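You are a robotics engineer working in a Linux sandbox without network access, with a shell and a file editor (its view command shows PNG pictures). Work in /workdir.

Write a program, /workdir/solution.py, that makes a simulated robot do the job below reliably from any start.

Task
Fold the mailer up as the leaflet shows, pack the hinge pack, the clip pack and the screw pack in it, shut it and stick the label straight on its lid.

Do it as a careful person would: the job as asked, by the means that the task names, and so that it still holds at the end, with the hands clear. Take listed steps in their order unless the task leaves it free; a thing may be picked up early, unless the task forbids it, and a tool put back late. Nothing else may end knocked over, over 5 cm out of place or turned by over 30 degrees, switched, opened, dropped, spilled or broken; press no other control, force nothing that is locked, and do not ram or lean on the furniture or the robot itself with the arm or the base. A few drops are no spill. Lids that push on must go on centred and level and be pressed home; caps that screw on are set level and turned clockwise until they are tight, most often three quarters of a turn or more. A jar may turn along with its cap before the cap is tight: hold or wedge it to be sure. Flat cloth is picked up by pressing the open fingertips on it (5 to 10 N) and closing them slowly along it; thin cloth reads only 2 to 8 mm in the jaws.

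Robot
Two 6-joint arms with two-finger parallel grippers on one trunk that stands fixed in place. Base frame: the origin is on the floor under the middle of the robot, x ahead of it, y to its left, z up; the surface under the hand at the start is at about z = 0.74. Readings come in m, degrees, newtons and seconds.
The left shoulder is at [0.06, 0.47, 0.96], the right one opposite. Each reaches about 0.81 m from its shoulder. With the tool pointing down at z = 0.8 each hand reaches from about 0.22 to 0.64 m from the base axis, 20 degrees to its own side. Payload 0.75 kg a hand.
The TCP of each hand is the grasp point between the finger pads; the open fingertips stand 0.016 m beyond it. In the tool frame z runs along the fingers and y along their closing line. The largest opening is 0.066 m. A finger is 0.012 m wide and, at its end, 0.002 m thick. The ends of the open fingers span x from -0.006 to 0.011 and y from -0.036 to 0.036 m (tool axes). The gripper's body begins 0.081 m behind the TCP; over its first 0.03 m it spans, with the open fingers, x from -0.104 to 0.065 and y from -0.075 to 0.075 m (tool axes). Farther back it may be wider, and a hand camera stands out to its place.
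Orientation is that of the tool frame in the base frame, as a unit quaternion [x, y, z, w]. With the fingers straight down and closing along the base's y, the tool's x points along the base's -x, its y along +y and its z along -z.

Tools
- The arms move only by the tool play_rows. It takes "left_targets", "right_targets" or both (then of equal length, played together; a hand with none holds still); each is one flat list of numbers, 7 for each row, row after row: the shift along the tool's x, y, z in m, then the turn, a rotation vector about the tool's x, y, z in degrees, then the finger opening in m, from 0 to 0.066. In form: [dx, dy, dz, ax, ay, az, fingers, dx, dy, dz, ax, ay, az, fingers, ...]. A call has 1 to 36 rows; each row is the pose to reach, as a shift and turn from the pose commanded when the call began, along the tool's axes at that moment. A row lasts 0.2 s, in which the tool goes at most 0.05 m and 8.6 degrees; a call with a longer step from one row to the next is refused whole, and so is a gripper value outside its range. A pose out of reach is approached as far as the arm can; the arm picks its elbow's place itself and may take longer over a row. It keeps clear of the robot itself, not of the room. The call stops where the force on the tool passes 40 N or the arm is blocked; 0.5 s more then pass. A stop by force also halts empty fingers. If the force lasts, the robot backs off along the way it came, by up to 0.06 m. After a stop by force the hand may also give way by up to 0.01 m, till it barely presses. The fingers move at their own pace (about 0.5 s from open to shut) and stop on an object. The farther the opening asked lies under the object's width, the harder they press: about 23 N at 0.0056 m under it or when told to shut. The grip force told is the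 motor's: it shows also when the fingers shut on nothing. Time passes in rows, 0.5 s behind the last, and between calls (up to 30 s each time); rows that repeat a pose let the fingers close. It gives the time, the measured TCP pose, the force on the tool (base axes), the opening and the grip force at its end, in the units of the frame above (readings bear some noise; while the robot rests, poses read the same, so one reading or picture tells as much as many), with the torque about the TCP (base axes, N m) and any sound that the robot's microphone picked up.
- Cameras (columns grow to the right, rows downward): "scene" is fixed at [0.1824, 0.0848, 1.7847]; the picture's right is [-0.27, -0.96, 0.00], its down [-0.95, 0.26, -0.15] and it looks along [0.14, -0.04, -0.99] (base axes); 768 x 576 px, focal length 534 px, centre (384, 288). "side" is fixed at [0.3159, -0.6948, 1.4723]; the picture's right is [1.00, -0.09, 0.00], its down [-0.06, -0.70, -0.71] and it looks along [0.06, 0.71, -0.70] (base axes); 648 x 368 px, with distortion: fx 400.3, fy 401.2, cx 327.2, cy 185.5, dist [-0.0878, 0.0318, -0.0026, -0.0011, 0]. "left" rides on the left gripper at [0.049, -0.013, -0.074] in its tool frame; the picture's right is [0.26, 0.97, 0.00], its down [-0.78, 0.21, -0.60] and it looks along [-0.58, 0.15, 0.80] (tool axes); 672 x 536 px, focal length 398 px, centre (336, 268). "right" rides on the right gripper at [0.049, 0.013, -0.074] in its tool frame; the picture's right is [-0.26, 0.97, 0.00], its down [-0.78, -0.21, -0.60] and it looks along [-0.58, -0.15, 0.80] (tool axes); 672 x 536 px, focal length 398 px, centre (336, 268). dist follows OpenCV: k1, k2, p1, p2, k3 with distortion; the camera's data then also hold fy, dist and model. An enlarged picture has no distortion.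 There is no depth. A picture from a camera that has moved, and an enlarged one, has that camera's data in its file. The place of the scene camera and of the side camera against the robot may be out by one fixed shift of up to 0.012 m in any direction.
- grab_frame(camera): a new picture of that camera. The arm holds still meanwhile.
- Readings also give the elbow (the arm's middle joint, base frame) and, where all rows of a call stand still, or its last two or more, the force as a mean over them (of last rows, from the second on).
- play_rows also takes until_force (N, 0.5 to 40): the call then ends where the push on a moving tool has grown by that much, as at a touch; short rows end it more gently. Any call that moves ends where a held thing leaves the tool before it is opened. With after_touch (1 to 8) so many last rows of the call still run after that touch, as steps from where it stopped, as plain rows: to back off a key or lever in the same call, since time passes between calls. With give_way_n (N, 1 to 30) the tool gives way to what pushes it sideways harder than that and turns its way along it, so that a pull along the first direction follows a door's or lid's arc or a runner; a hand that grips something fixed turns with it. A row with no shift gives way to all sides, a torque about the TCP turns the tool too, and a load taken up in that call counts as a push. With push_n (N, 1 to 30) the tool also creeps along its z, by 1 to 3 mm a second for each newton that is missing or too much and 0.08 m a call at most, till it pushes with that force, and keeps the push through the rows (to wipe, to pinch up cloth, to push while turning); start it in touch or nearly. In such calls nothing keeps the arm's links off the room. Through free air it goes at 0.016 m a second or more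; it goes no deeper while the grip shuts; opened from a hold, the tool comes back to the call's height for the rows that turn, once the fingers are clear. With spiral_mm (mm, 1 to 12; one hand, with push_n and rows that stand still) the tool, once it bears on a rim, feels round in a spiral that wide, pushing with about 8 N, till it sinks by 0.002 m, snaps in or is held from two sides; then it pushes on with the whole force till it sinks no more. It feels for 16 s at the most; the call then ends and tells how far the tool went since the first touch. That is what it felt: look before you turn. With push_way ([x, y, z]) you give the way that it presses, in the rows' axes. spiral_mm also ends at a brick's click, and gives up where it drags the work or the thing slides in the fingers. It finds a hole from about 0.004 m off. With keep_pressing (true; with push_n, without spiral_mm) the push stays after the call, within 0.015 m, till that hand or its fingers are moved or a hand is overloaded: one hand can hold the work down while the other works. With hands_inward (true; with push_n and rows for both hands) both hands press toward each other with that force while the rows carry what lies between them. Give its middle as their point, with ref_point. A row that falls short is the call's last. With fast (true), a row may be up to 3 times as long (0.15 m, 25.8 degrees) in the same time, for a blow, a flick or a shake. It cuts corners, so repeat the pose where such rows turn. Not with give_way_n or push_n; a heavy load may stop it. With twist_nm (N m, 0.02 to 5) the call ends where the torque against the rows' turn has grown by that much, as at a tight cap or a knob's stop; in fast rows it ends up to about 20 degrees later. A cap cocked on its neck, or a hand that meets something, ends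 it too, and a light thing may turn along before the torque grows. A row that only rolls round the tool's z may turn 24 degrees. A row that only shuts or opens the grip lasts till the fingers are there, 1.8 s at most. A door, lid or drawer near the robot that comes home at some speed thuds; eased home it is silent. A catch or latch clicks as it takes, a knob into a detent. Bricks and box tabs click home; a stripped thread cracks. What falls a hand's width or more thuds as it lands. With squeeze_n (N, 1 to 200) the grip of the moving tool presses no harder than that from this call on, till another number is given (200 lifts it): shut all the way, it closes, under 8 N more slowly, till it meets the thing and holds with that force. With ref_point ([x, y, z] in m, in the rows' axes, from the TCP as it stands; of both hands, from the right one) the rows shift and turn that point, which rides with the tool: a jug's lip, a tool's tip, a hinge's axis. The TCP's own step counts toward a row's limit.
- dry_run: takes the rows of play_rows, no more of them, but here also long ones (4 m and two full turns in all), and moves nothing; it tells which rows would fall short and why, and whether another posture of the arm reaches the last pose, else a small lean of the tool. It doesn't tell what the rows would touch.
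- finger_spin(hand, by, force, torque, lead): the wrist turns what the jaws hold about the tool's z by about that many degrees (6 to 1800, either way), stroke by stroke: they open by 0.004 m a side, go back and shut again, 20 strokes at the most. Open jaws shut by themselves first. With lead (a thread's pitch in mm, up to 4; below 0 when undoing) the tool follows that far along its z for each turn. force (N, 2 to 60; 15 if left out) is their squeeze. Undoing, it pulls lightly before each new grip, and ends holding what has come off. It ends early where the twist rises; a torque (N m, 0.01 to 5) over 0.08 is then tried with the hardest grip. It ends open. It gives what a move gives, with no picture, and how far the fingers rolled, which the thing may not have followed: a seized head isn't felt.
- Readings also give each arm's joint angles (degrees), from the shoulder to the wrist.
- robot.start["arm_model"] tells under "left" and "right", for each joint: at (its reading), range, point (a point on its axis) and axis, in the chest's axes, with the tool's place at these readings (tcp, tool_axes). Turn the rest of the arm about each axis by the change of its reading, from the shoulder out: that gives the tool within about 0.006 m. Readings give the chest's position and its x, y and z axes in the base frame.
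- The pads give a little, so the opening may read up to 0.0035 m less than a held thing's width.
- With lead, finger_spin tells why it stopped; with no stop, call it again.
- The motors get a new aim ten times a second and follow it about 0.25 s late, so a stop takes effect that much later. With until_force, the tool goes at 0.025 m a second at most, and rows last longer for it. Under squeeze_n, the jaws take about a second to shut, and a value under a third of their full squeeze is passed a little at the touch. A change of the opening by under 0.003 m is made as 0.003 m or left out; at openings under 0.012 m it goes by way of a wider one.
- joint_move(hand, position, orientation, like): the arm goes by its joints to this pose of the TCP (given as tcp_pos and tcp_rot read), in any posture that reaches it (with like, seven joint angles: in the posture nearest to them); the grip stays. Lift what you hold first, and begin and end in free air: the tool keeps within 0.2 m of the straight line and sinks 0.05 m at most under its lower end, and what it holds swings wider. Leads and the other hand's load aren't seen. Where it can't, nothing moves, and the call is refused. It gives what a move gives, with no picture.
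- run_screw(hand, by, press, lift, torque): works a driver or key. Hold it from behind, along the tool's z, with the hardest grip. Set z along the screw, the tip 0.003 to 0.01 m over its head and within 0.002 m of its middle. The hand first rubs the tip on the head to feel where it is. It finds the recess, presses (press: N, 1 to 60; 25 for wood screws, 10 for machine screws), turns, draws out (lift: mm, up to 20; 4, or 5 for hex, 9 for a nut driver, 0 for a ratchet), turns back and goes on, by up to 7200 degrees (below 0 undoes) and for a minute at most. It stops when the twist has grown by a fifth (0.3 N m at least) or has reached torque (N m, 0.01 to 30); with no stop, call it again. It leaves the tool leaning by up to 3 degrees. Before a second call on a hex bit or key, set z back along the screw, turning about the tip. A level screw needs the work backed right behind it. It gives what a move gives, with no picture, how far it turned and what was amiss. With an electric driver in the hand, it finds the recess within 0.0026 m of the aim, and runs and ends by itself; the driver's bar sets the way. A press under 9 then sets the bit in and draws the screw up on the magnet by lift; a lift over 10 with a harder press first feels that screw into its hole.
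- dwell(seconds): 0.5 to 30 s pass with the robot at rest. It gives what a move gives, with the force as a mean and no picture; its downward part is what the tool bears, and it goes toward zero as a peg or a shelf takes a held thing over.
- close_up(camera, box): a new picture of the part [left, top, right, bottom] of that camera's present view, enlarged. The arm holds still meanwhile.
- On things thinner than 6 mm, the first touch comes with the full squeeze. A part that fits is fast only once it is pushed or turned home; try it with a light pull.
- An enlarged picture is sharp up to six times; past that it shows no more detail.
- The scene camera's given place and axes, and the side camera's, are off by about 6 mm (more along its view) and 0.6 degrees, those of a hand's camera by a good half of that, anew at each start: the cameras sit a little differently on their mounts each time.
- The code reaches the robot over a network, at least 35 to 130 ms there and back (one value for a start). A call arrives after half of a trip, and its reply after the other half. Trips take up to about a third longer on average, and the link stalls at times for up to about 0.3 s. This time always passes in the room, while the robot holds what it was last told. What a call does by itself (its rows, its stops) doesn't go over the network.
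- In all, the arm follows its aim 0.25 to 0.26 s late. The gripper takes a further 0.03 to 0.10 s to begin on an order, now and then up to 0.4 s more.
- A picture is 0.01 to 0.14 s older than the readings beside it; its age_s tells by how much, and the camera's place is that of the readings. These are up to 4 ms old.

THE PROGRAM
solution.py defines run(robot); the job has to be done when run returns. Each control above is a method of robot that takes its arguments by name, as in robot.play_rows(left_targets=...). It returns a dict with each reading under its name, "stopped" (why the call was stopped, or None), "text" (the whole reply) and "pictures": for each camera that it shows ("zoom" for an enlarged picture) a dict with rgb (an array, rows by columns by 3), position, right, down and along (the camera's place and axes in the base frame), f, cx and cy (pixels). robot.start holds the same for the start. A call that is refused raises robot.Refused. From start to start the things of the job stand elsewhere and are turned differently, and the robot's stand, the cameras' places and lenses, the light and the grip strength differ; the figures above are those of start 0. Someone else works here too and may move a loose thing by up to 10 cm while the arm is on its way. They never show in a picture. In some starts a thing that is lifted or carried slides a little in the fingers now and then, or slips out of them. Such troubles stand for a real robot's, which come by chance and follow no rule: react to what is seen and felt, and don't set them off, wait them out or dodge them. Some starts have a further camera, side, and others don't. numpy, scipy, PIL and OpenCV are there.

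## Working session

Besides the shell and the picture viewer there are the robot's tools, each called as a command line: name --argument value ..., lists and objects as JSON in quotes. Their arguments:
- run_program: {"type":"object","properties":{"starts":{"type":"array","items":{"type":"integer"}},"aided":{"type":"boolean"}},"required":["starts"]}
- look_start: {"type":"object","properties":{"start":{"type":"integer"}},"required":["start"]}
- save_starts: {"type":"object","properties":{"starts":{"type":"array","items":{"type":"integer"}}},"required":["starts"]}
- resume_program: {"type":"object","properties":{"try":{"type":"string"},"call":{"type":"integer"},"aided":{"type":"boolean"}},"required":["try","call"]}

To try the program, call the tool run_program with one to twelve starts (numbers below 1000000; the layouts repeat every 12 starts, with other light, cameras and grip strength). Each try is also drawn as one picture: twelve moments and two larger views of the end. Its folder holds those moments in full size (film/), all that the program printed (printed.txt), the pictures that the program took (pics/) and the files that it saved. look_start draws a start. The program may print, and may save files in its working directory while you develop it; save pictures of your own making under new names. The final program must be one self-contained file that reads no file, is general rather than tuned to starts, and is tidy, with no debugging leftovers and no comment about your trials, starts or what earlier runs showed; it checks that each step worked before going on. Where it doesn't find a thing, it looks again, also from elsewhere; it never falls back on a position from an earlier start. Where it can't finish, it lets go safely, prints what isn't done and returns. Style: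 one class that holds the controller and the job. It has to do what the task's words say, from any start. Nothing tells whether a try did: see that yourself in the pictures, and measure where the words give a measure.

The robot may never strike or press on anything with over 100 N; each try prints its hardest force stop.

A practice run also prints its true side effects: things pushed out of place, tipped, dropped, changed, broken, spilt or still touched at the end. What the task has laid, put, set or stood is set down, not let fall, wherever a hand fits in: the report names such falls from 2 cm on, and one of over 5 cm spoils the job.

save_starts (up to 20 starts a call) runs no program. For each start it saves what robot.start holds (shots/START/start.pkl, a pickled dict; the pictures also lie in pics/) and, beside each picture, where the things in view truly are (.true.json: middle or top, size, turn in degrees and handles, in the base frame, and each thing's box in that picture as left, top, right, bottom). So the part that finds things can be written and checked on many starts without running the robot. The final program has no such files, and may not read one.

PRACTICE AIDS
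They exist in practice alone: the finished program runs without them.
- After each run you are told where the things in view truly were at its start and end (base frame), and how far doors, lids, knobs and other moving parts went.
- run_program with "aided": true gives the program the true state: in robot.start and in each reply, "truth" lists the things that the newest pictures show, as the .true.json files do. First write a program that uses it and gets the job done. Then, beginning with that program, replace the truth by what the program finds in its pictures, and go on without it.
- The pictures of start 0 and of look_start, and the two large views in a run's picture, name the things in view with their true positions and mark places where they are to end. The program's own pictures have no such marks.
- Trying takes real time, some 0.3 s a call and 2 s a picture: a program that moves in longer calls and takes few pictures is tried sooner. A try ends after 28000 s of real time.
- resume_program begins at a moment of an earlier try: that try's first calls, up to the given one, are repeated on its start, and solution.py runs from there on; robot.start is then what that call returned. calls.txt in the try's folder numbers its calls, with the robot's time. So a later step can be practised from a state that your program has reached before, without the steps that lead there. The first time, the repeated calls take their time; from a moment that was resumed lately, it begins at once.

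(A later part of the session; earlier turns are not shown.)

```bash
cd /workdir && ls && wc -l src/*.py && cat src/a_head.py
```

```text
__pycache__
b.sh
dev
lr.sh
mk.sh
pics
runs
shots
solution.py
src
start0
tmp
  250 src/a_head.py
  170 src/b_ctl.py
  200 src/c_cal.py
   86 src/d_place.py
   70 src/dev.py
  776 total
"""Fold a roll-end mailer, pack three packs in it, shut it and label it."""
from itertools import product

import cv2
import numpy as np
from scipy.ndimage import map_coordinates
from scipy.optimize import least_squares
from scipy.spatial import cKDTree
from scipy.spatial.transform import Rotation

A = np.array
HANDS = ("left", "right")
SIDE = {"left": -1, "right": 1}     # the end of the mailer (sign of its x) that a hand serves
OTHER = {"left": "right", "right": "left"}

# Lengths are in mm and angles in degrees. The mailer's frame has its origin on the table
# under the middle of the floor, x along the long side and y towards the lid.
TABLE = 740.0
TIP = A([1.5, 0, 16])               # middle of the finger ends, in the tool frame
JOINT_MIN = A([-175, -104, 2, -175, -105, -175.0])
JOINT_MAX = A([175, 70, 178, 175, 126, 175.0])
STIFFNESS = A([43, 265, 227, 10.4, 37, 10.4])   # N m per radian
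# How far out an arm may be: its joint zeros, its shoulder, the seat of its fingers and its camera's mount.
ARM_SPREAD = A([1, 0.7, 0.7, 3, 3, 4, 5, 5, 3, 2.5, 2.5, 2.5, 0.4, 0.4, 0.1, 4, 4, 4, 1, 1, 1])
# A finger: half its width and its thickness at the end, and the slopes of its four faces.
FINGER = (4.92, 2.02, 0.09, 0.425, 0.35, 0.2)
# A hand as boxes, from its fingertips: fingers, rail, the two cameras, body.
HAND_BOXES = [((-8, -12, -30), (8, 12, 0)), ((-30, -36, -95), (20, 36, -40)), ((-35, -76, -125), (20, 76, -97)),
              ((30, -24, -112), (64, 24, -82)), ((-115, -22, -160), (-40, 22, -100)), ((-38, -32, -250), (38, 32, -125))]
HAND = np.vstack([np.stack(np.meshgrid(*(np.linspace(a, b, 2 + (b - a) // 20) for a, b in zip(*box))), -1).reshape(-1, 3)
                  for box in HAND_BOXES])
# Azimuth, pitch, roll and place of the right hand for calibration; the left hand mirrors them.
SURVEY = [(230, 80, 0, 160, 140, 70), (200, 50, 0, -40, 100, 110), (110, 60, -120, 180, -20, 150),
          (160, 80, 30, 160, -60, 80), (160, 40, 150, 220, -20, 150), (220, 40, 150, 140, 20, 150),
          (140, 50, 120, -80, 160, 110), (110, 50, 0, 40, 20, 110)]
HOME = A([338, -15.0])              # where the middle of the mailer's floor is brought


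def turn(axis, angle):
    c, s = np.cos(np.radians(angle)), np.sin(np.radians(angle))
    return A({"x": [[1, 0, 0], [0, c, -s], [0, s, c]], "y": [[c, 0, s], [0, 1, 0], [-s, 0, c]],
              "z": [[c, -s, 0], [s, c, 0], [0, 0, 1]]}[axis])


def rotation(vector):
    return Rotation.from_rotvec(vector, degrees=True).as_matrix()


def rotvec(matrix):
    return Rotation.from_matrix(matrix).as_rotvec(degrees=True)


def norm(v):
    return np.linalg.norm(v, axis=-1)


def wrap(angle, period=360):
    return (angle + period / 2) % period - period / 2


def chain(hand, q):
    """Joint axes, joint points, fingertip place and tool axes for six joint angles."""
    m = SIDE[hand]
    shoulder = A([60, -470.0 * m, 960])
    r0 = turn("z", m * q[0])
    r1 = r0 @ turn("y", q[1])
    r2 = r1 @ turn("y", q[2])
    r3 = r2 @ turn("z", m * q[3])
    tool = r3 @ turn("y", q[4]) @ turn("z", m * q[5])
    elbow = shoulder + r1 @ A([60, 0, 300.0])
    wrist = elbow + 300 * r2[:, 2]
    axes = A([[0, 0, m], r0[:, 1], r0[:, 1], m * r2[:, 2], r3[:, 1], m * tool[:, 2]])
    return axes, A([shoulder, shoulder, elbow, wrist, wrist, wrist]), wrist + tool @ (TIP + [0, 0, 200]), tool


def forward(hand, q):
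    return chain(hand, q)[2:]


def inverse(hand, place, tool, near):
    """The joint angles nearest to `near` that put the fingertips there, or None."""
    m = SIDE[hand]
    w = place - tool @ (TIP + [0, 0, 200]) - [60, -470.0 * m, 960]
    upper, out = np.hypot(60, 300), np.hypot(w[0], w[1])
    c = (w @ w - upper ** 2 - 300 ** 2) / (600 * upper)
    if abs(c) > 1:
        return None
    bend, kink = np.arccos(c), np.arctan2(60, 300)
    lean = np.arctan2(out, w[2]) - np.arctan2(300 * np.sin(bend), upper + 300 * np.cos(bend))
    q0, q1, q2 = np.degrees([np.arctan2(w[1], w[0]), lean - kink, bend + kink])
    r = (turn("z", q0) @ turn("y", q1 + q2)).T @ tool
    found = []
    for s in (1, -1):
        q3, q4, q5 = np.degrees([np.arctan2(s * r[1, 2], s * r[0, 2]), s * np.arccos(np.clip(r[2, 2], -1, 1)),
                                 np.arctan2(s * r[2, 1], -s * r[2, 0])])
        q = A([m * q0, q1, q2, m * q3, q4, m * q5])
        if (q >= JOINT_MIN).all() and (q <= JOINT_MAX).all():
            found.append(q)
    return min(found, key=lambda q: abs(q - near).sum(), default=None)


def yielding(hand, q, force):
    """Per joint: how far it yields to gravity and to the tool's push, and its friction band."""
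    axes, points, tip, tool = chain(hand, q)
    shoulder, elbow, wrist = points[1:4]
    masses = [(1, 0.8, shoulder + 0.7 * (elbow - shoulder)), (2, 0.55, elbow + 0.6 * (wrist - elbow)),
              (4, 0.15, wrist + 45 * tool[:, 2]), (5, 0.59, wrist + tool @ A([-27, 0, 111]))]
    load = np.zeros(6)
    for last, mass, centre in masses:
        load[:last + 1] += (axes * np.cross(centre - points, [0, 0, -0.00981 * mass])).sum(1)[:last + 1]
    push = (axes * np.cross(tip - points, force / 1000)).sum(1)
    sag = A([0, 0.175, 0.183, 0.35, 0.22, 0]) * load
    band = A([0.27, 0.155, 0.122, 0.17, 0.17, 0.29]) + A([0, 0.091, 0.112, 0, 0, 0]) * abs(load)
    return sag - np.degrees(push / STIFFNESS), band


def pointing(azimuth, pitch, roll=0):
    """Tool axes that point at that azimuth and so far below level; at roll 0 the jaws close level."""
    return turn("z", azimuth) @ turn("y", 90 + pitch) @ turn("z", roll)


def hands_gap(one, other):
    """How far apart two hands stay in these poses."""
    return cKDTree(one[0] + HAND @ one[1].T).query(other[0] + HAND @ other[1].T)[0].min()


def posed(hand, place, azimuth, pitch, roll=0):
    """A place and tool axes given for the right hand, mirrored if it is the left one."""
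    m = SIDE[hand]
    return A(place, float) * [m, 1, 1], pointing(90 + m * (azimuth - 90), pitch, m * roll)


# The die-cut blank: half its outline, and the slots in its floor.
HALF = [(0, -98), (6, -99.5), (10, -104), (11.5, -109), (95.5, -109), (95.5, -107.3), (119.5, -105.5),
        (145, -91.5), (145, -60.5), (140.5, -56.5), (98, -56.5), (98, -54), (104, -55.3), (153.3, -55.3),
        (153.3, -51.8), (160.5, -51.5), (212.7, -48.5), (212.7, -39), (215.7, -36.5), (215.7, -20),
        (212.7, -17.5), (212.7, 17.5), (215.7, 20), (215.7, 36.5), (212.7, 39), (212.7, 48.5), (160.5, 51.5),
        (153.3, 51.8), (153.3, 55.3), (104, 55.3), (98, 54), (98, 56.5), (140.5, 56.5), (145, 60.5), (145, 91.5),
        (119.5, 105.5), (95.5, 107.3), (95.5, 109), (87.5, 109), (87.5, 111), (99, 114), (108, 120.5),
        (116.5, 130), (126, 143), (132.7, 155), (132.7, 190.5), (87.5, 206), (87.5, 213), (82, 213), (82, 238),
        (80.5, 246), (75.5, 253.5), (68.5, 258.5), (60, 260.5), (0, 260.5)]
OUTLINE = A(HALF + [(-x, y) for x, y in HALF[-2:0:-1]])
SLOTS = [A([(x - 2.2, y - 11), (x - 2.2, y + 11), (x + 2.2, y + 11), (x + 2.2, y - 11)])
         for x in (-91.3, 91.3) for y in (-28, 28)]


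# The panels of the right half: parent, a point of the crease, the way outward from it, and the outline.
SHAPES = {
    "floor": (None, (0, 0), (0, 0), [(98, -54), (98, 54)]),
    "front": ("floor", (0, -54), (0, -1), [(0, -98), (6, -99.5), (11.5, -109), (95.5, -109), (95.5, -54)]),
    "back": ("floor", (0, 54), (0, 1), [(95.5, 54), (95.5, 109)]),
    "lid": ("back", (0, 109), (0, 1), [(87.5, 109), (87.5, 213)]),
    "tuck": ("lid", (0, 213), (0, 1), [(82, 213), (82, 238), (80.5, 246), (75.5, 253.5), (68.5, 258.5), (60, 260.5)]),
    "front ear": ("front", (95.5, 0), (1, 0), [(95.5, -107.3), (119.5, -105.5), (145, -91.5), (145, -60.5),
                                               (140.5, -56.5), (95.5, -56.5)]),
    "back ear": ("back", (95.5, 0), (1, 0), [(95.5, 56.5), (140.5, 56.5), (145, 60.5), (145, 91.5), (119.5, 105.5),
                                             (95.5, 107.3)]),
    "wing": ("lid", (87.5, 0), (1, 0), [(87.5, 111), (99, 114), (108, 120.5), (116.5, 130), (126, 143), (132.7, 155),
                                        (132.7, 190.5), (87.5, 206)]),
    "outer": ("floor", (98, 0), (1, 0), [(98, -55), (153.3, -55.3), (153.3, 55.3), (98, 55)]),
    "top": ("outer", (153.3, 0), (1, 0), [(153.3, -51.8), (160.3, -51.5), (160.3, 51.5), (153.3, 51.8)]),
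    "inner": ("top", (160.3, 0), (1, 0), [(160.3, -51.5), (212.7, -48.5), (212.7, 48.5), (160.3, 51.5)]),
}


def panels(folds):
    """Axes, shift and flat outline of each panel for these crease angles; side panels go by (name, side)."""
    found = {}
    for name, (parent, point, outward, outline) in SHAPES.items():
        for side in ((-1, 1) if outward[0] else (0,)):
            key, flip = ((name, side), [side, 1]) if side else (name, [1, 1])
            shape = A(outline) * flip if side else np.vstack([outline, A(outline)[::-1] * [-1, 1]])
            axes, shift = found.get(parent, found.get((parent, side), (np.eye(3), np.zeros(3))))[:2]
            hinge = np.r_[A(point) * flip, 1.5]
            fold = rotation(folds.get(key, 0) * np.cross(np.r_[A(outward) * flip, 0], [0, 0, 1]))
            found[key] = (axes @ fold, shift + axes @ (hinge - fold @ hinge), shape)
    return found


def spot(folds, panel, x, y, z=1.5):
    """Where a point of the flat blank comes to lie."""
    axes, shift, _ = panels(folds)[panel]
    return axes @ [x, y, z] + shift


def blank_edges():
    """Points on the blank's plain edges, their outward normals, and which of them belong to slots."""
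    points, normals, slot = [], [], []
    for k, polygon in enumerate([OUTLINE] + SLOTS):
        for a, b in zip(polygon, np.roll(polygon, -1, 0)):
            length, (x, y) = norm(b - a), abs(a + b) / 2
            if length < 8 or x > 214 or (97 < x < 146 and 53 < y < 58):
                continue
            t = (b - a) / length
            for u in np.linspace(2, length - 2, max(2, int(length / 4))):
                points.append([*(a + t * u), 3])
                normals.append([t[1], -t[0], 0])
                slot.append(k > 0)
    return A(points), A(normals), A(slot)


EDGE, EDGE_OUT, EDGE_SLOT = blank_edges()


class View:
    """A picture with its pinhole camera: axes (right, down, along as columns) and place."""

    def __init__(self, picture):
        self.rgb = picture["rgb"]
        self.f, self.centre = picture["f"], A([picture["cx"], picture["cy"]])
        u, _, v = np.linalg.svd(np.c_[picture["right"], picture["down"], picture["along"]])
        self.axes, self.place = u @ v, 1000 * A(picture["position"], float)
        self.soft = cv2.GaussianBlur(self.rgb.astype(np.float32), (0, 0), 0.7)

    def pixel(self, points):
        q = (points - self.place) @ self.axes
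        return self.centre + self.f * q[..., :2] / np.maximum(q[..., 2:], 1.0)

    def point(self, pixels, height):
        """Where the rays through these pixels meet a level plane."""
        ray = np.concatenate([(pixels - self.centre) / self.f, np.ones_like(pixels[..., :1])], -1) @ self.axes.T
        return self.place + ray * (height - self.place[2]) / ray[..., 2:]

    def holds(self, pixels, margin=4):
        return ((pixels > margin) & (pixels < A(self.rgb.shape[1::-1]) - margin)).all(-1)

    def edges(self, image, points, along, outward, reach, hidden=None):
        """Seeks the sharpest fall of `image` across each edge point, within `reach` pixels.

        Gives the pixels found, the edge normals in the picture and the size of the fall."""
        at = self.pixel(points)
        t = self.pixel(points + along) - at
        n = np.c_[t[:, 1], -t[:, 0]] / (norm(t)[:, None] + 1e-9)
        n *= np.sign(((self.pixel(points + outward) - at) * n).sum(1))[:, None]
        steps = np.arange(-reach - 2, reach + 2.01, 0.5)
        where = (at[:, None] + n[:, None] * steps[:, None] - 0.5).transpose(2, 0, 1)[::-1]
        value = map_coordinates(image, where, order=1, mode="nearest")
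        fall, steps = value[:, :-4] - value[:, 4:], steps[2:-2]
        if hidden is not None:
            fall *= map_coordinates(hidden, where, order=0, mode="nearest")[:, 2:-2] == 0
        j = np.argmax(fall[:, 1:-1] * (1 - 0.3 * (steps[1:-1] / (reach + 1)) ** 2), 1) + 1
        before, peak, after = (fall[np.arange(len(j)), j + k] for k in (-1, 0, 1))
        shift = steps[j] + 0.5 * np.clip((before - after) / (2 * (before - 2 * peak + after) - 1e-9), -1, 1)
        return at + n * shift[:, None], n, peak * (self.holds(at) & (abs(shift) < reach))


class Trouble(Exception):
    """A step could not be done."""
```

```bash
cd /workdir && cat src/b_ctl.py src/d_place.py src/dev.py
```

```text
class Job:
    # ------------------------------------------------------------------ the arms
    def __init__(self, robot):
        self.robot, self.now = robot, robot.start
        self.table = TABLE
        self.origin, self.yaw = A([350, 0, TABLE]), -90.0       # the mailer's frame
        self.zero = {h: np.zeros(6) for h in HANDS}             # true less read joint angles
        self.mount = {h: np.zeros(6) for h in HANDS}            # true less told place of a hand camera
        self.scene_fix = np.zeros(6)
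        self.shift = {h: np.zeros(3) for h in HANDS}            # true less told place of a shoulder
        self.wrist = {h: np.zeros(6) for h in HANDS}            # true less told seat of the fingers
        self.grip = {h: 66.0 for h in HANDS}
        self.sent, self.goal, self.way, self.trim, self.push = {}, {}, {}, {}, {}
        self.adrift = set()                                     # hands whose command is not exactly known
        for h in HANDS:
            self.rest(h)
        self.scene = View(robot.start["pictures"]["scene"])

    def call(self, name, **arguments):
        reply = getattr(self.robot, name)(**arguments)
        if "left_tcp_pos" in reply:
            self.now = reply
        return reply

    def reading(self, h):
        tool = Rotation.from_quat(self.now[h + "_tcp_rot"]).as_matrix()
        return 1000 * A(self.now[h + "_tcp_pos"]) + tool @ TIP, tool

    def joints(self, h):
        """The joint angles as read, refined by the finer reading of the tool's pose."""
        coarse = np.delete(A(self.now[h + "_joint angles"], float), 2)
        fine = inverse(h, *self.reading(h), coarse)
        return fine if fine is not None and abs(fine - coarse).max() < 1 else coarse

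    def opening(self, h):
        return 1000 * self.now[h + "_opening"]

    def rest(self, h):
        """Takes the arm's present pose as its command, as the robot does after a stop."""
        self.sent[h], self.goal[h] = self.reading(h), self.joints(h)
        self.way[h], self.trim[h], self.push[h] = np.zeros(6), np.zeros(6), np.zeros(3)
        self.adrift.add(h)

    def anchor(self, h):
        """Rows are relative; in free air, this gives the hand the command that it is thought to have."""
        place, tool = self.sent[h]
        self.call("joint_move", hand=h, position=((place - tool @ TIP) / 1000).tolist(),
                  orientation=Rotation.from_matrix(tool).as_quat().tolist(), like=np.insert(self.goal[h], 2, 0).tolist())
        self.adrift.discard(h)

    def world(self, place):
        return self.origin + A(place, float) @ turn("z", self.yaw).T

    def local(self, place):
        return (A(place, float) - self.origin) @ turn("z", self.yaw)

    def true_pose(self, h, q):
        place, tool = forward(h, q + self.zero[h])
        return place + self.shift[h] + tool @ self.wrist[h][:3], tool @ rotation(self.wrist[h][3:])

    def pose_at(self, h, q):
        place, tool = self.true_pose(h, q)
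        return self.local(place), turn("z", -self.yaw) @ tool

    def pose(self, h):
        """Where the fingertips truly are, in the mailer's frame."""
        return self.pose_at(h, self.joints(h))

    def aim(self, h):
        return self.pose_at(h, self.goal[h])

    def lag(self, h):
        return self.pose(h)[0] - self.aim(h)[0]

    def solve(self, h, place, tool, near=(40, 30, 90, 0, 60, 0)):
        tool = turn("z", self.yaw) @ tool @ rotation(-self.wrist[h][3:])
        q = inverse(h, self.world(place) - self.shift[h] - tool @ self.wrist[h][:3], tool, A(near) + self.zero[h])
        return None if q is None else q - self.zero[h]

    def easy(self, h, place, tool):
        """Whether a pose lies well within reach, with the wrist bent enough to be steered."""
        q = self.solve(h, place, tool)
        return q is not None and q[2] > 34 and abs(q[4]) > 24

    def path(self, h, stops, step=30, swing=6.5):
        """Rows (joints, opening, push) through stops of (place, tool axes, opening, push); None keeps one."""
        q, rows = self.goal[h], []
        last = [*self.aim(h), self.grip[h], self.push[h]]
        for stop in stops:
            stop = list(stop) + [None] * 4
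            new = [a if b is None else A(b, float) for a, b in zip(last, stop)]
            spin = rotvec(last[1].T @ new[1])
            n = int(np.ceil(max(1, norm(new[0] - last[0]) / step, norm(spin) / swing, norm(new[3] - last[3]) / 4) - 1e-3))
            for u in np.arange(1, n + 1) / n:
                place = last[0] + u * (new[0] - last[0])
                q = self.solve(h, place, last[1] @ rotation(u * spin), q)
                if q is None:
                    raise Trouble(f"the {h} hand cannot reach {np.round(self.world(place))}")
                rows.append((q, float(new[2]), last[3] + u * (new[3] - last[3])))
            last = new
        return rows

    def sweep(self, h, place, tool, grip=None):
        """Rows that take the arm by its joints to a pose, for moves through free air."""
        q0, q1 = self.goal[h], self.solve(h, place, tool)
        if q1 is None:
            raise Trouble(f"the {h} hand cannot reach {np.round(self.world(place))}")
        u = np.linspace(0, 1, 21)
        places, tools = zip(*(forward(h, q0 + k * (q1 - q0)) for k in u))
        pace = max(norm(np.diff(places, axis=0)).max() / 75,
                   max(norm(rotvec(a.T @ b)) for a, b in zip(tools, tools[1:])) / 18)
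        n = int(np.ceil(20 * pace)) + 1
        u = np.r_[0.5, np.arange(1.5, n - 1), n - 1] / (n - 1) if n > 1 else [1]
        return [(q0 + k * (q1 - q0), self.grip[h] if grip is None else grip, np.zeros(3)) for k in u]

    def play(self, plans, ways=None, **options):
        """Plays rows for one hand or both, with each joint's sag and friction made up for."""
        count = max(map(len, plans.values()))
        for first in range(0, count, 36):
            targets = {}
            for h, plan in plans.items():
                origin, axes = self.sent[h]
                origin, targets[h + "_targets"] = origin - axes @ TIP, []
                for k in range(first, min(first + 36, count)):
                    q, self.grip[h], self.push[h] = plan[min(k, len(plan) - 1)]
                    self.way[h] = ways[h] if ways else np.clip(self.way[h] + (q - self.goal[h]) / 0.1, -1, 1)
                    self.goal[h] = q
                    sag, band = yielding(h, q, turn("z", self.yaw) @ self.push[h])
                    place, tool = self.sent[h] = forward(h, q - sag + band * self.way[h] + self.trim[h])
                    shift = (place - tool @ TIP - origin) @ axes / 1000
                    targets[h + "_targets"] += [*map(float, shift), *map(float, rotvec(axes.T @ tool)),
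                                                float(np.clip(self.grip[h] / 1000, 0, 0.066))]
            reply = self.call("play_rows", **targets, **options)
            if reply["stopped"] or "out of reach" in reply["text"] or max(norm(self.lag(h)) for h in plans) > 35:
                for h in HANDS if reply["stopped"] else plans:
                    self.rest(h)
                return False
        return True

    def go(self, h, *stops, step=30, swing=6.5, **options):
        return self.play({h: self.path(h, stops, step, swing)}, **options)

    def fly(self, **poses):
        """Takes hands through free air to (place, tool axes[, opening])."""
        for h in poses:
            self.trim[h] = np.zeros(6)
        if not self.play({h: self.sweep(h, *pose) for h, pose in poses.items()}, fast=True):
            raise Trouble("a hand met something on its way")
        for h in self.adrift & set(poses):
            self.anchor(h)

    def settle(self, *hands, within=0.8, tries=4):
        """Trims the command of hands in free air till they stand where they should."""
        for _ in range(tries):
            plans, ways = {}, {}
            for h in (h for h in hands if norm(self.lag(h)) > within):
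                error = self.goal[h] - self.joints(h)
                error *= abs(error) > [0.04, 0.04, 0.05, 0.1, 0.1, 0.3]
                back = (error != 0) & (error * self.way[h] <= 0)
                self.trim[h] = self.trim[h] + np.clip(np.where(back, 0.5, 1) * error, -1, 1)
                plans[h], ways[h] = [(self.goal[h], self.grip[h], self.push[h])], np.where(back, np.sign(error), self.way[h])
            if not plans:
                break
            self.play(plans, ways)

    def park(self, *hands):
        """Takes hands up and aside, out of the scene camera's way."""
        self.fly(**{h: (self.local([300, -400 * SIDE[h], self.table + 230]),
                        pointing(55 * SIDE[h] - self.yaw, 75)) for h in hands})


    # ------------------------------------------------------------------ placing the blank
    def press(self, force=14, **poses):
        """Comes down on (place, tool axes[, opening]) and keeps pressing there."""
        self.fly(**{h: (p[0] + [0, 0, 30], p[1], p[2] if len(p) > 2 else 0) for h, p in poses.items()})
        self.play({h: self.path(h, [(p[0] + [0, 0, 8],)], 13) for h, p in poses.items()})
        self.settle(*poses)
        self.play({h: self.path(h, [(p[0],), (None, None, None, [0, 0, -force])]) for h, p in poses.items()})
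        for _ in range(5):
            sunk = {h: self.lag(h)[2] for h in poses if self.lag(h)[2] < -2.5}
            if not sunk:
                return
            self.play({h: self.path(h, [(self.aim(h)[0] + [0, 0, depth],)]) for h, depth in sunk.items()})
        raise Trouble("a hand finds nothing to press on")

    def release(self, *hands, up=30):
        """Takes the push off and lifts the hands."""
        self.play({h: self.path(h, [(None, None, None, [0, 0, 0]), (self.aim(h)[0] + [0, 0, up],)], 15) for h in hands})

    def fingertip_for(self, h, track):
        """The steepest tool axes with which a hand can follow these places over the table, or None."""
        if self.world(track)[:, 0].min() < 270:
            return None
        tools = (pointing(55 * SIDE[h] - self.yaw, pitch, 30 * SIDE[h]) for pitch in (85, 72, 60))
        return next((tool for tool in tools if all(self.easy(h, place, tool) for place in track)), None)

    def plan_drag(self):
        """Tracks and tool axes for two fingertips that drag the flat blank a stretch towards its home."""
        middle, rest = A([0, 62, 0.0]), wrap(-90 - self.yaw)
        spots = A([(x, y, 3) for x in range(-200, 201, 20) for y in range(-90, 241, 20)
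                   if cv2.pointPolygonTest(OUTLINE.astype(np.float32), (x, y), True) > 16])
        for most, farthest in ((65, 150), (45, 150), (30, 100), (15, 80), (0, 50)):
            angle = np.clip(rest, -most, most)
            goal = [*HOME, 0] + turn("z", -90) @ middle - [55 * min(1, abs(rest - angle) / 20), 0, -self.table]
            shift = self.local(goal) - middle
            shift *= min(1, farthest / (norm(shift) + 1e-6))
            tracks = np.stack([middle + u * shift + (spots - middle) @ turn("z", u * angle).T for u in np.linspace(0, 1, 5)], 1)
            options = [[(track, tool) for track in tracks for tool in [self.fingertip_for(h, track)] if tool is not None]
                       for h in HANDS]
            pairs = sorted(product(*options), key=lambda pair: (
                abs(norm(pair[0][0][0] - pair[1][0][0]) - 240) + 0.5 * norm(pair[0][0][0] + pair[1][0][0] - 2 * middle)
                + 400 * (pair[0][1][2, 2] + pair[1][1][2, 2])))
            for (left, left_tool), (right, right_tool) in pairs:
                if (self.world(left) - self.world(right))[:, 1].min() > 110 and all(
                        hands_gap((a, left_tool), (b, right_tool)) > 35 for a, b in zip(left, right)):
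                    return {"left": (left, left_tool), "right": (right, right_tool)}
        raise Trouble("the blank is out of reach")

    def drag(self, tracks, force=12):
        """Presses fingertips on the card and slides it along their tracks."""
        self.press(force, **{h: (track[0], tool) for h, (track, tool) in tracks.items()})
        count = int(max(norm(np.diff(track, axis=0)).max() for track, _ in tracks.values()) / 10) + 1
        plans = {}
        for h, (track, _) in tracks.items():
            track = track - track[0] + self.aim(h)[0]
            places = np.vstack([np.linspace(a, b, count + 1)[1:] for a, b in zip(track, track[1:])])
            ways = np.repeat(np.diff(track, axis=0), count, 0)
            pushes = 0.3 * force * ways / (norm(ways)[:, None] + 2) - [0, 0, force]
            plans[h] = self.path(h, [(place, None, None, push) for place, push in zip(places, pushes)])
        self.play(plans)
        self.release(*tracks)

    def at_home(self):
        return norm(self.origin[:2] - HOME) < 9 and abs(wrap(self.yaw + 90)) < 3

    def get_ready(self):
        """Calibrates hands and cameras on the flat blank and brings it before the robot, lid away."""
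        self.park(*HANDS)
        self.find_blank()
        for _ in range(5):
            before, at_home = self.world(OUTLINE @ np.eye(2, 3)), self.at_home()
            views = self.survey()
            view = self.find_blank()
            if norm(self.world(OUTLINE @ np.eye(2, 3)) - before).max() > 3:
                continue
            good = self.calibrate(views)
            self.fix_scene(view)
            if good and at_home:
                return
            for _ in range(10):
                if self.at_home():
                    break
                self.drag(self.plan_drag())
                self.park(*HANDS)
                self.find_blank()
        raise Trouble("the blank could not be placed and measured")

import pickle, os, time, traceback
np.set_printoptions(precision=2, suppress=True, linewidth=200)
def print(*a):
    with open('log.txt', 'a') as f: f.write(' '.join(map(str, a)) + '\n')
def _enc(o):
    if isinstance(o,View): return {'__view__':{k:v for k,v in vars(o).items() if k!='soft'}}
    if isinstance(o,dict): return {k:_enc(v) for k,v in o.items()}
    if isinstance(o,(list,tuple)): return type(o)(_enc(v) for v in o)
    return o
def _dec(o):
    if isinstance(o,dict):
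        if '__view__' in o:
            v=View.__new__(View); v.__dict__.update(o['__view__']); v.soft=cv2.GaussianBlur(v.rgb.astype(np.float32),(0,0),0.7); return v
        return {k:_dec(v) for k,v in o.items()}
    if isinstance(o,(list,tuple)): return type(o)(_dec(v) for v in o)
    return o
def dump(o,p): pickle.dump(_enc(o),open(p,'wb'))
def undump(p): return _dec(pickle.load(open(p,'rb')))
AB={'left':'L','right':'R','front':'f','back':'b','outer':'o','inner':'i','wall':'w','top':'t','ear':'e'}
class Dev(Job):
    def __init__(s, robot, load=None):
        s.T={}; s.n=0; s.k=0; s.t0=time.time()
        if load:
            s.__dict__.update(undump(load)); s.robot=robot; s.k=0; s.t0=time.time()
        else:
            super().__init__(robot); s.cams=dict(robot.start['pictures'])
            for t in robot.start.get('truth') or []: s.T[t['name']]=dict(t,t=0)
    def call(s,name,**a):
        r=super().call(name,**a); s.n+=1
        for t in r.get('truth') or []: s.T[t['name']]=dict(t,t=s.now['t'])
        if r.get('stopped'): print('STOP',s.n,r['stopped'])
        for l in r.get('text','').split('\n'):
            if name not in ('grab_frame','close_up') and l.strip() and not l.startswith(('t:','left_','right_','left joints','right joints','chest','truth','stops so far','stopped in')): print('TEXT',s.n,s.now['t'],l[:200])
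        return r
    def play(s,plans,*a,**k):
        ok=super().play(plans,*a,**k)
        if ok:
            with open('wrench.pk','ab') as f:
                for h in plans: pickle.dump((h,inverse(h,*s.sent[h],s.goal[h]),s.joints(h),s.now[h+'_wrist_force'],s.now[h+'_wrist_torque']),f)
        if not ok: print('PLAY FAILED',s.n,list(plans))
        for h,p in plans.items():
            Q=A([r[0] for r in p])
            if abs(Q[:,4]).min()<18 and not k.get('fast'): print('near singular',s.n,h,Q[abs(Q[:,4]).argmin()].round())
        return ok
    def check(s,name):
        d={k:v for k,v in s.__dict__.items() if k!='robot'}; dump(d,f'ck_{name}.pkl'); print(f'== checkpoint {name} call {s.n} t={s.now["t"]}')
    def show(s,tag,*hs):
        for h in hs:
            p,R=s.pose(h); a,Ra=s.aim(h)
            print(f"{tag} t={s.now['t']} {h[0]} p={np.round(p,1)} err={np.round(p-a,1)} rot={np.round(rotvec(R@Ra.T),1)} op={s.opening(h):.1f}")
    def snap(s,name,cams=('scene',),at=(0,30,30),size=420):
        s.k+=1
        for c in cams:
            if c in HANDS: p=s.call('grab_frame',camera=c)['pictures'][c]
            else:
                C=View(s.cams[c]); P=s.world(at); u,v=C.pixel(P); hh,ww=C.rgb.shape[:2]
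                w=min(size*C.f/norm(P-C.place)/2,ww/2,hh/2*4/3); h=w*.75; u=np.clip(u,w,ww-w); v=np.clip(v,h,hh-h)
                p=s.call('close_up',camera=c,box=[int(u-w),int(v-h),int(u+w),int(v+h)])['pictures']['zoom']
            cv2.imwrite(f's{s.k:02d}_{name}_{c}.png',p['rgb'][:,:,::-1])
        s.state(name)
    def state(s,tag=''):
        o=[]
        for n,t in sorted(s.T.items()):
            if 'now' in t and t['t']>=s.now['t']-.01 and abs(t['now'])>.5: o.append(''.join(AB.get(w,w) for w in n.split()[1:])+f"={t['now']:.0f}")
        m=s.T.get('mailer')
        if m: print('  ##',tag,'box',np.round(s.local(A(m['centre'])*1000)),round(wrap(m['yaw']-s.yaw)),'tilt',m['tilt'],'' if m['t']>=s.now['t']-.01 else '(old)',' '.join(o))
def run(robot):
    try: main(robot)
    except Exception: print(traceback.format_exc())
```

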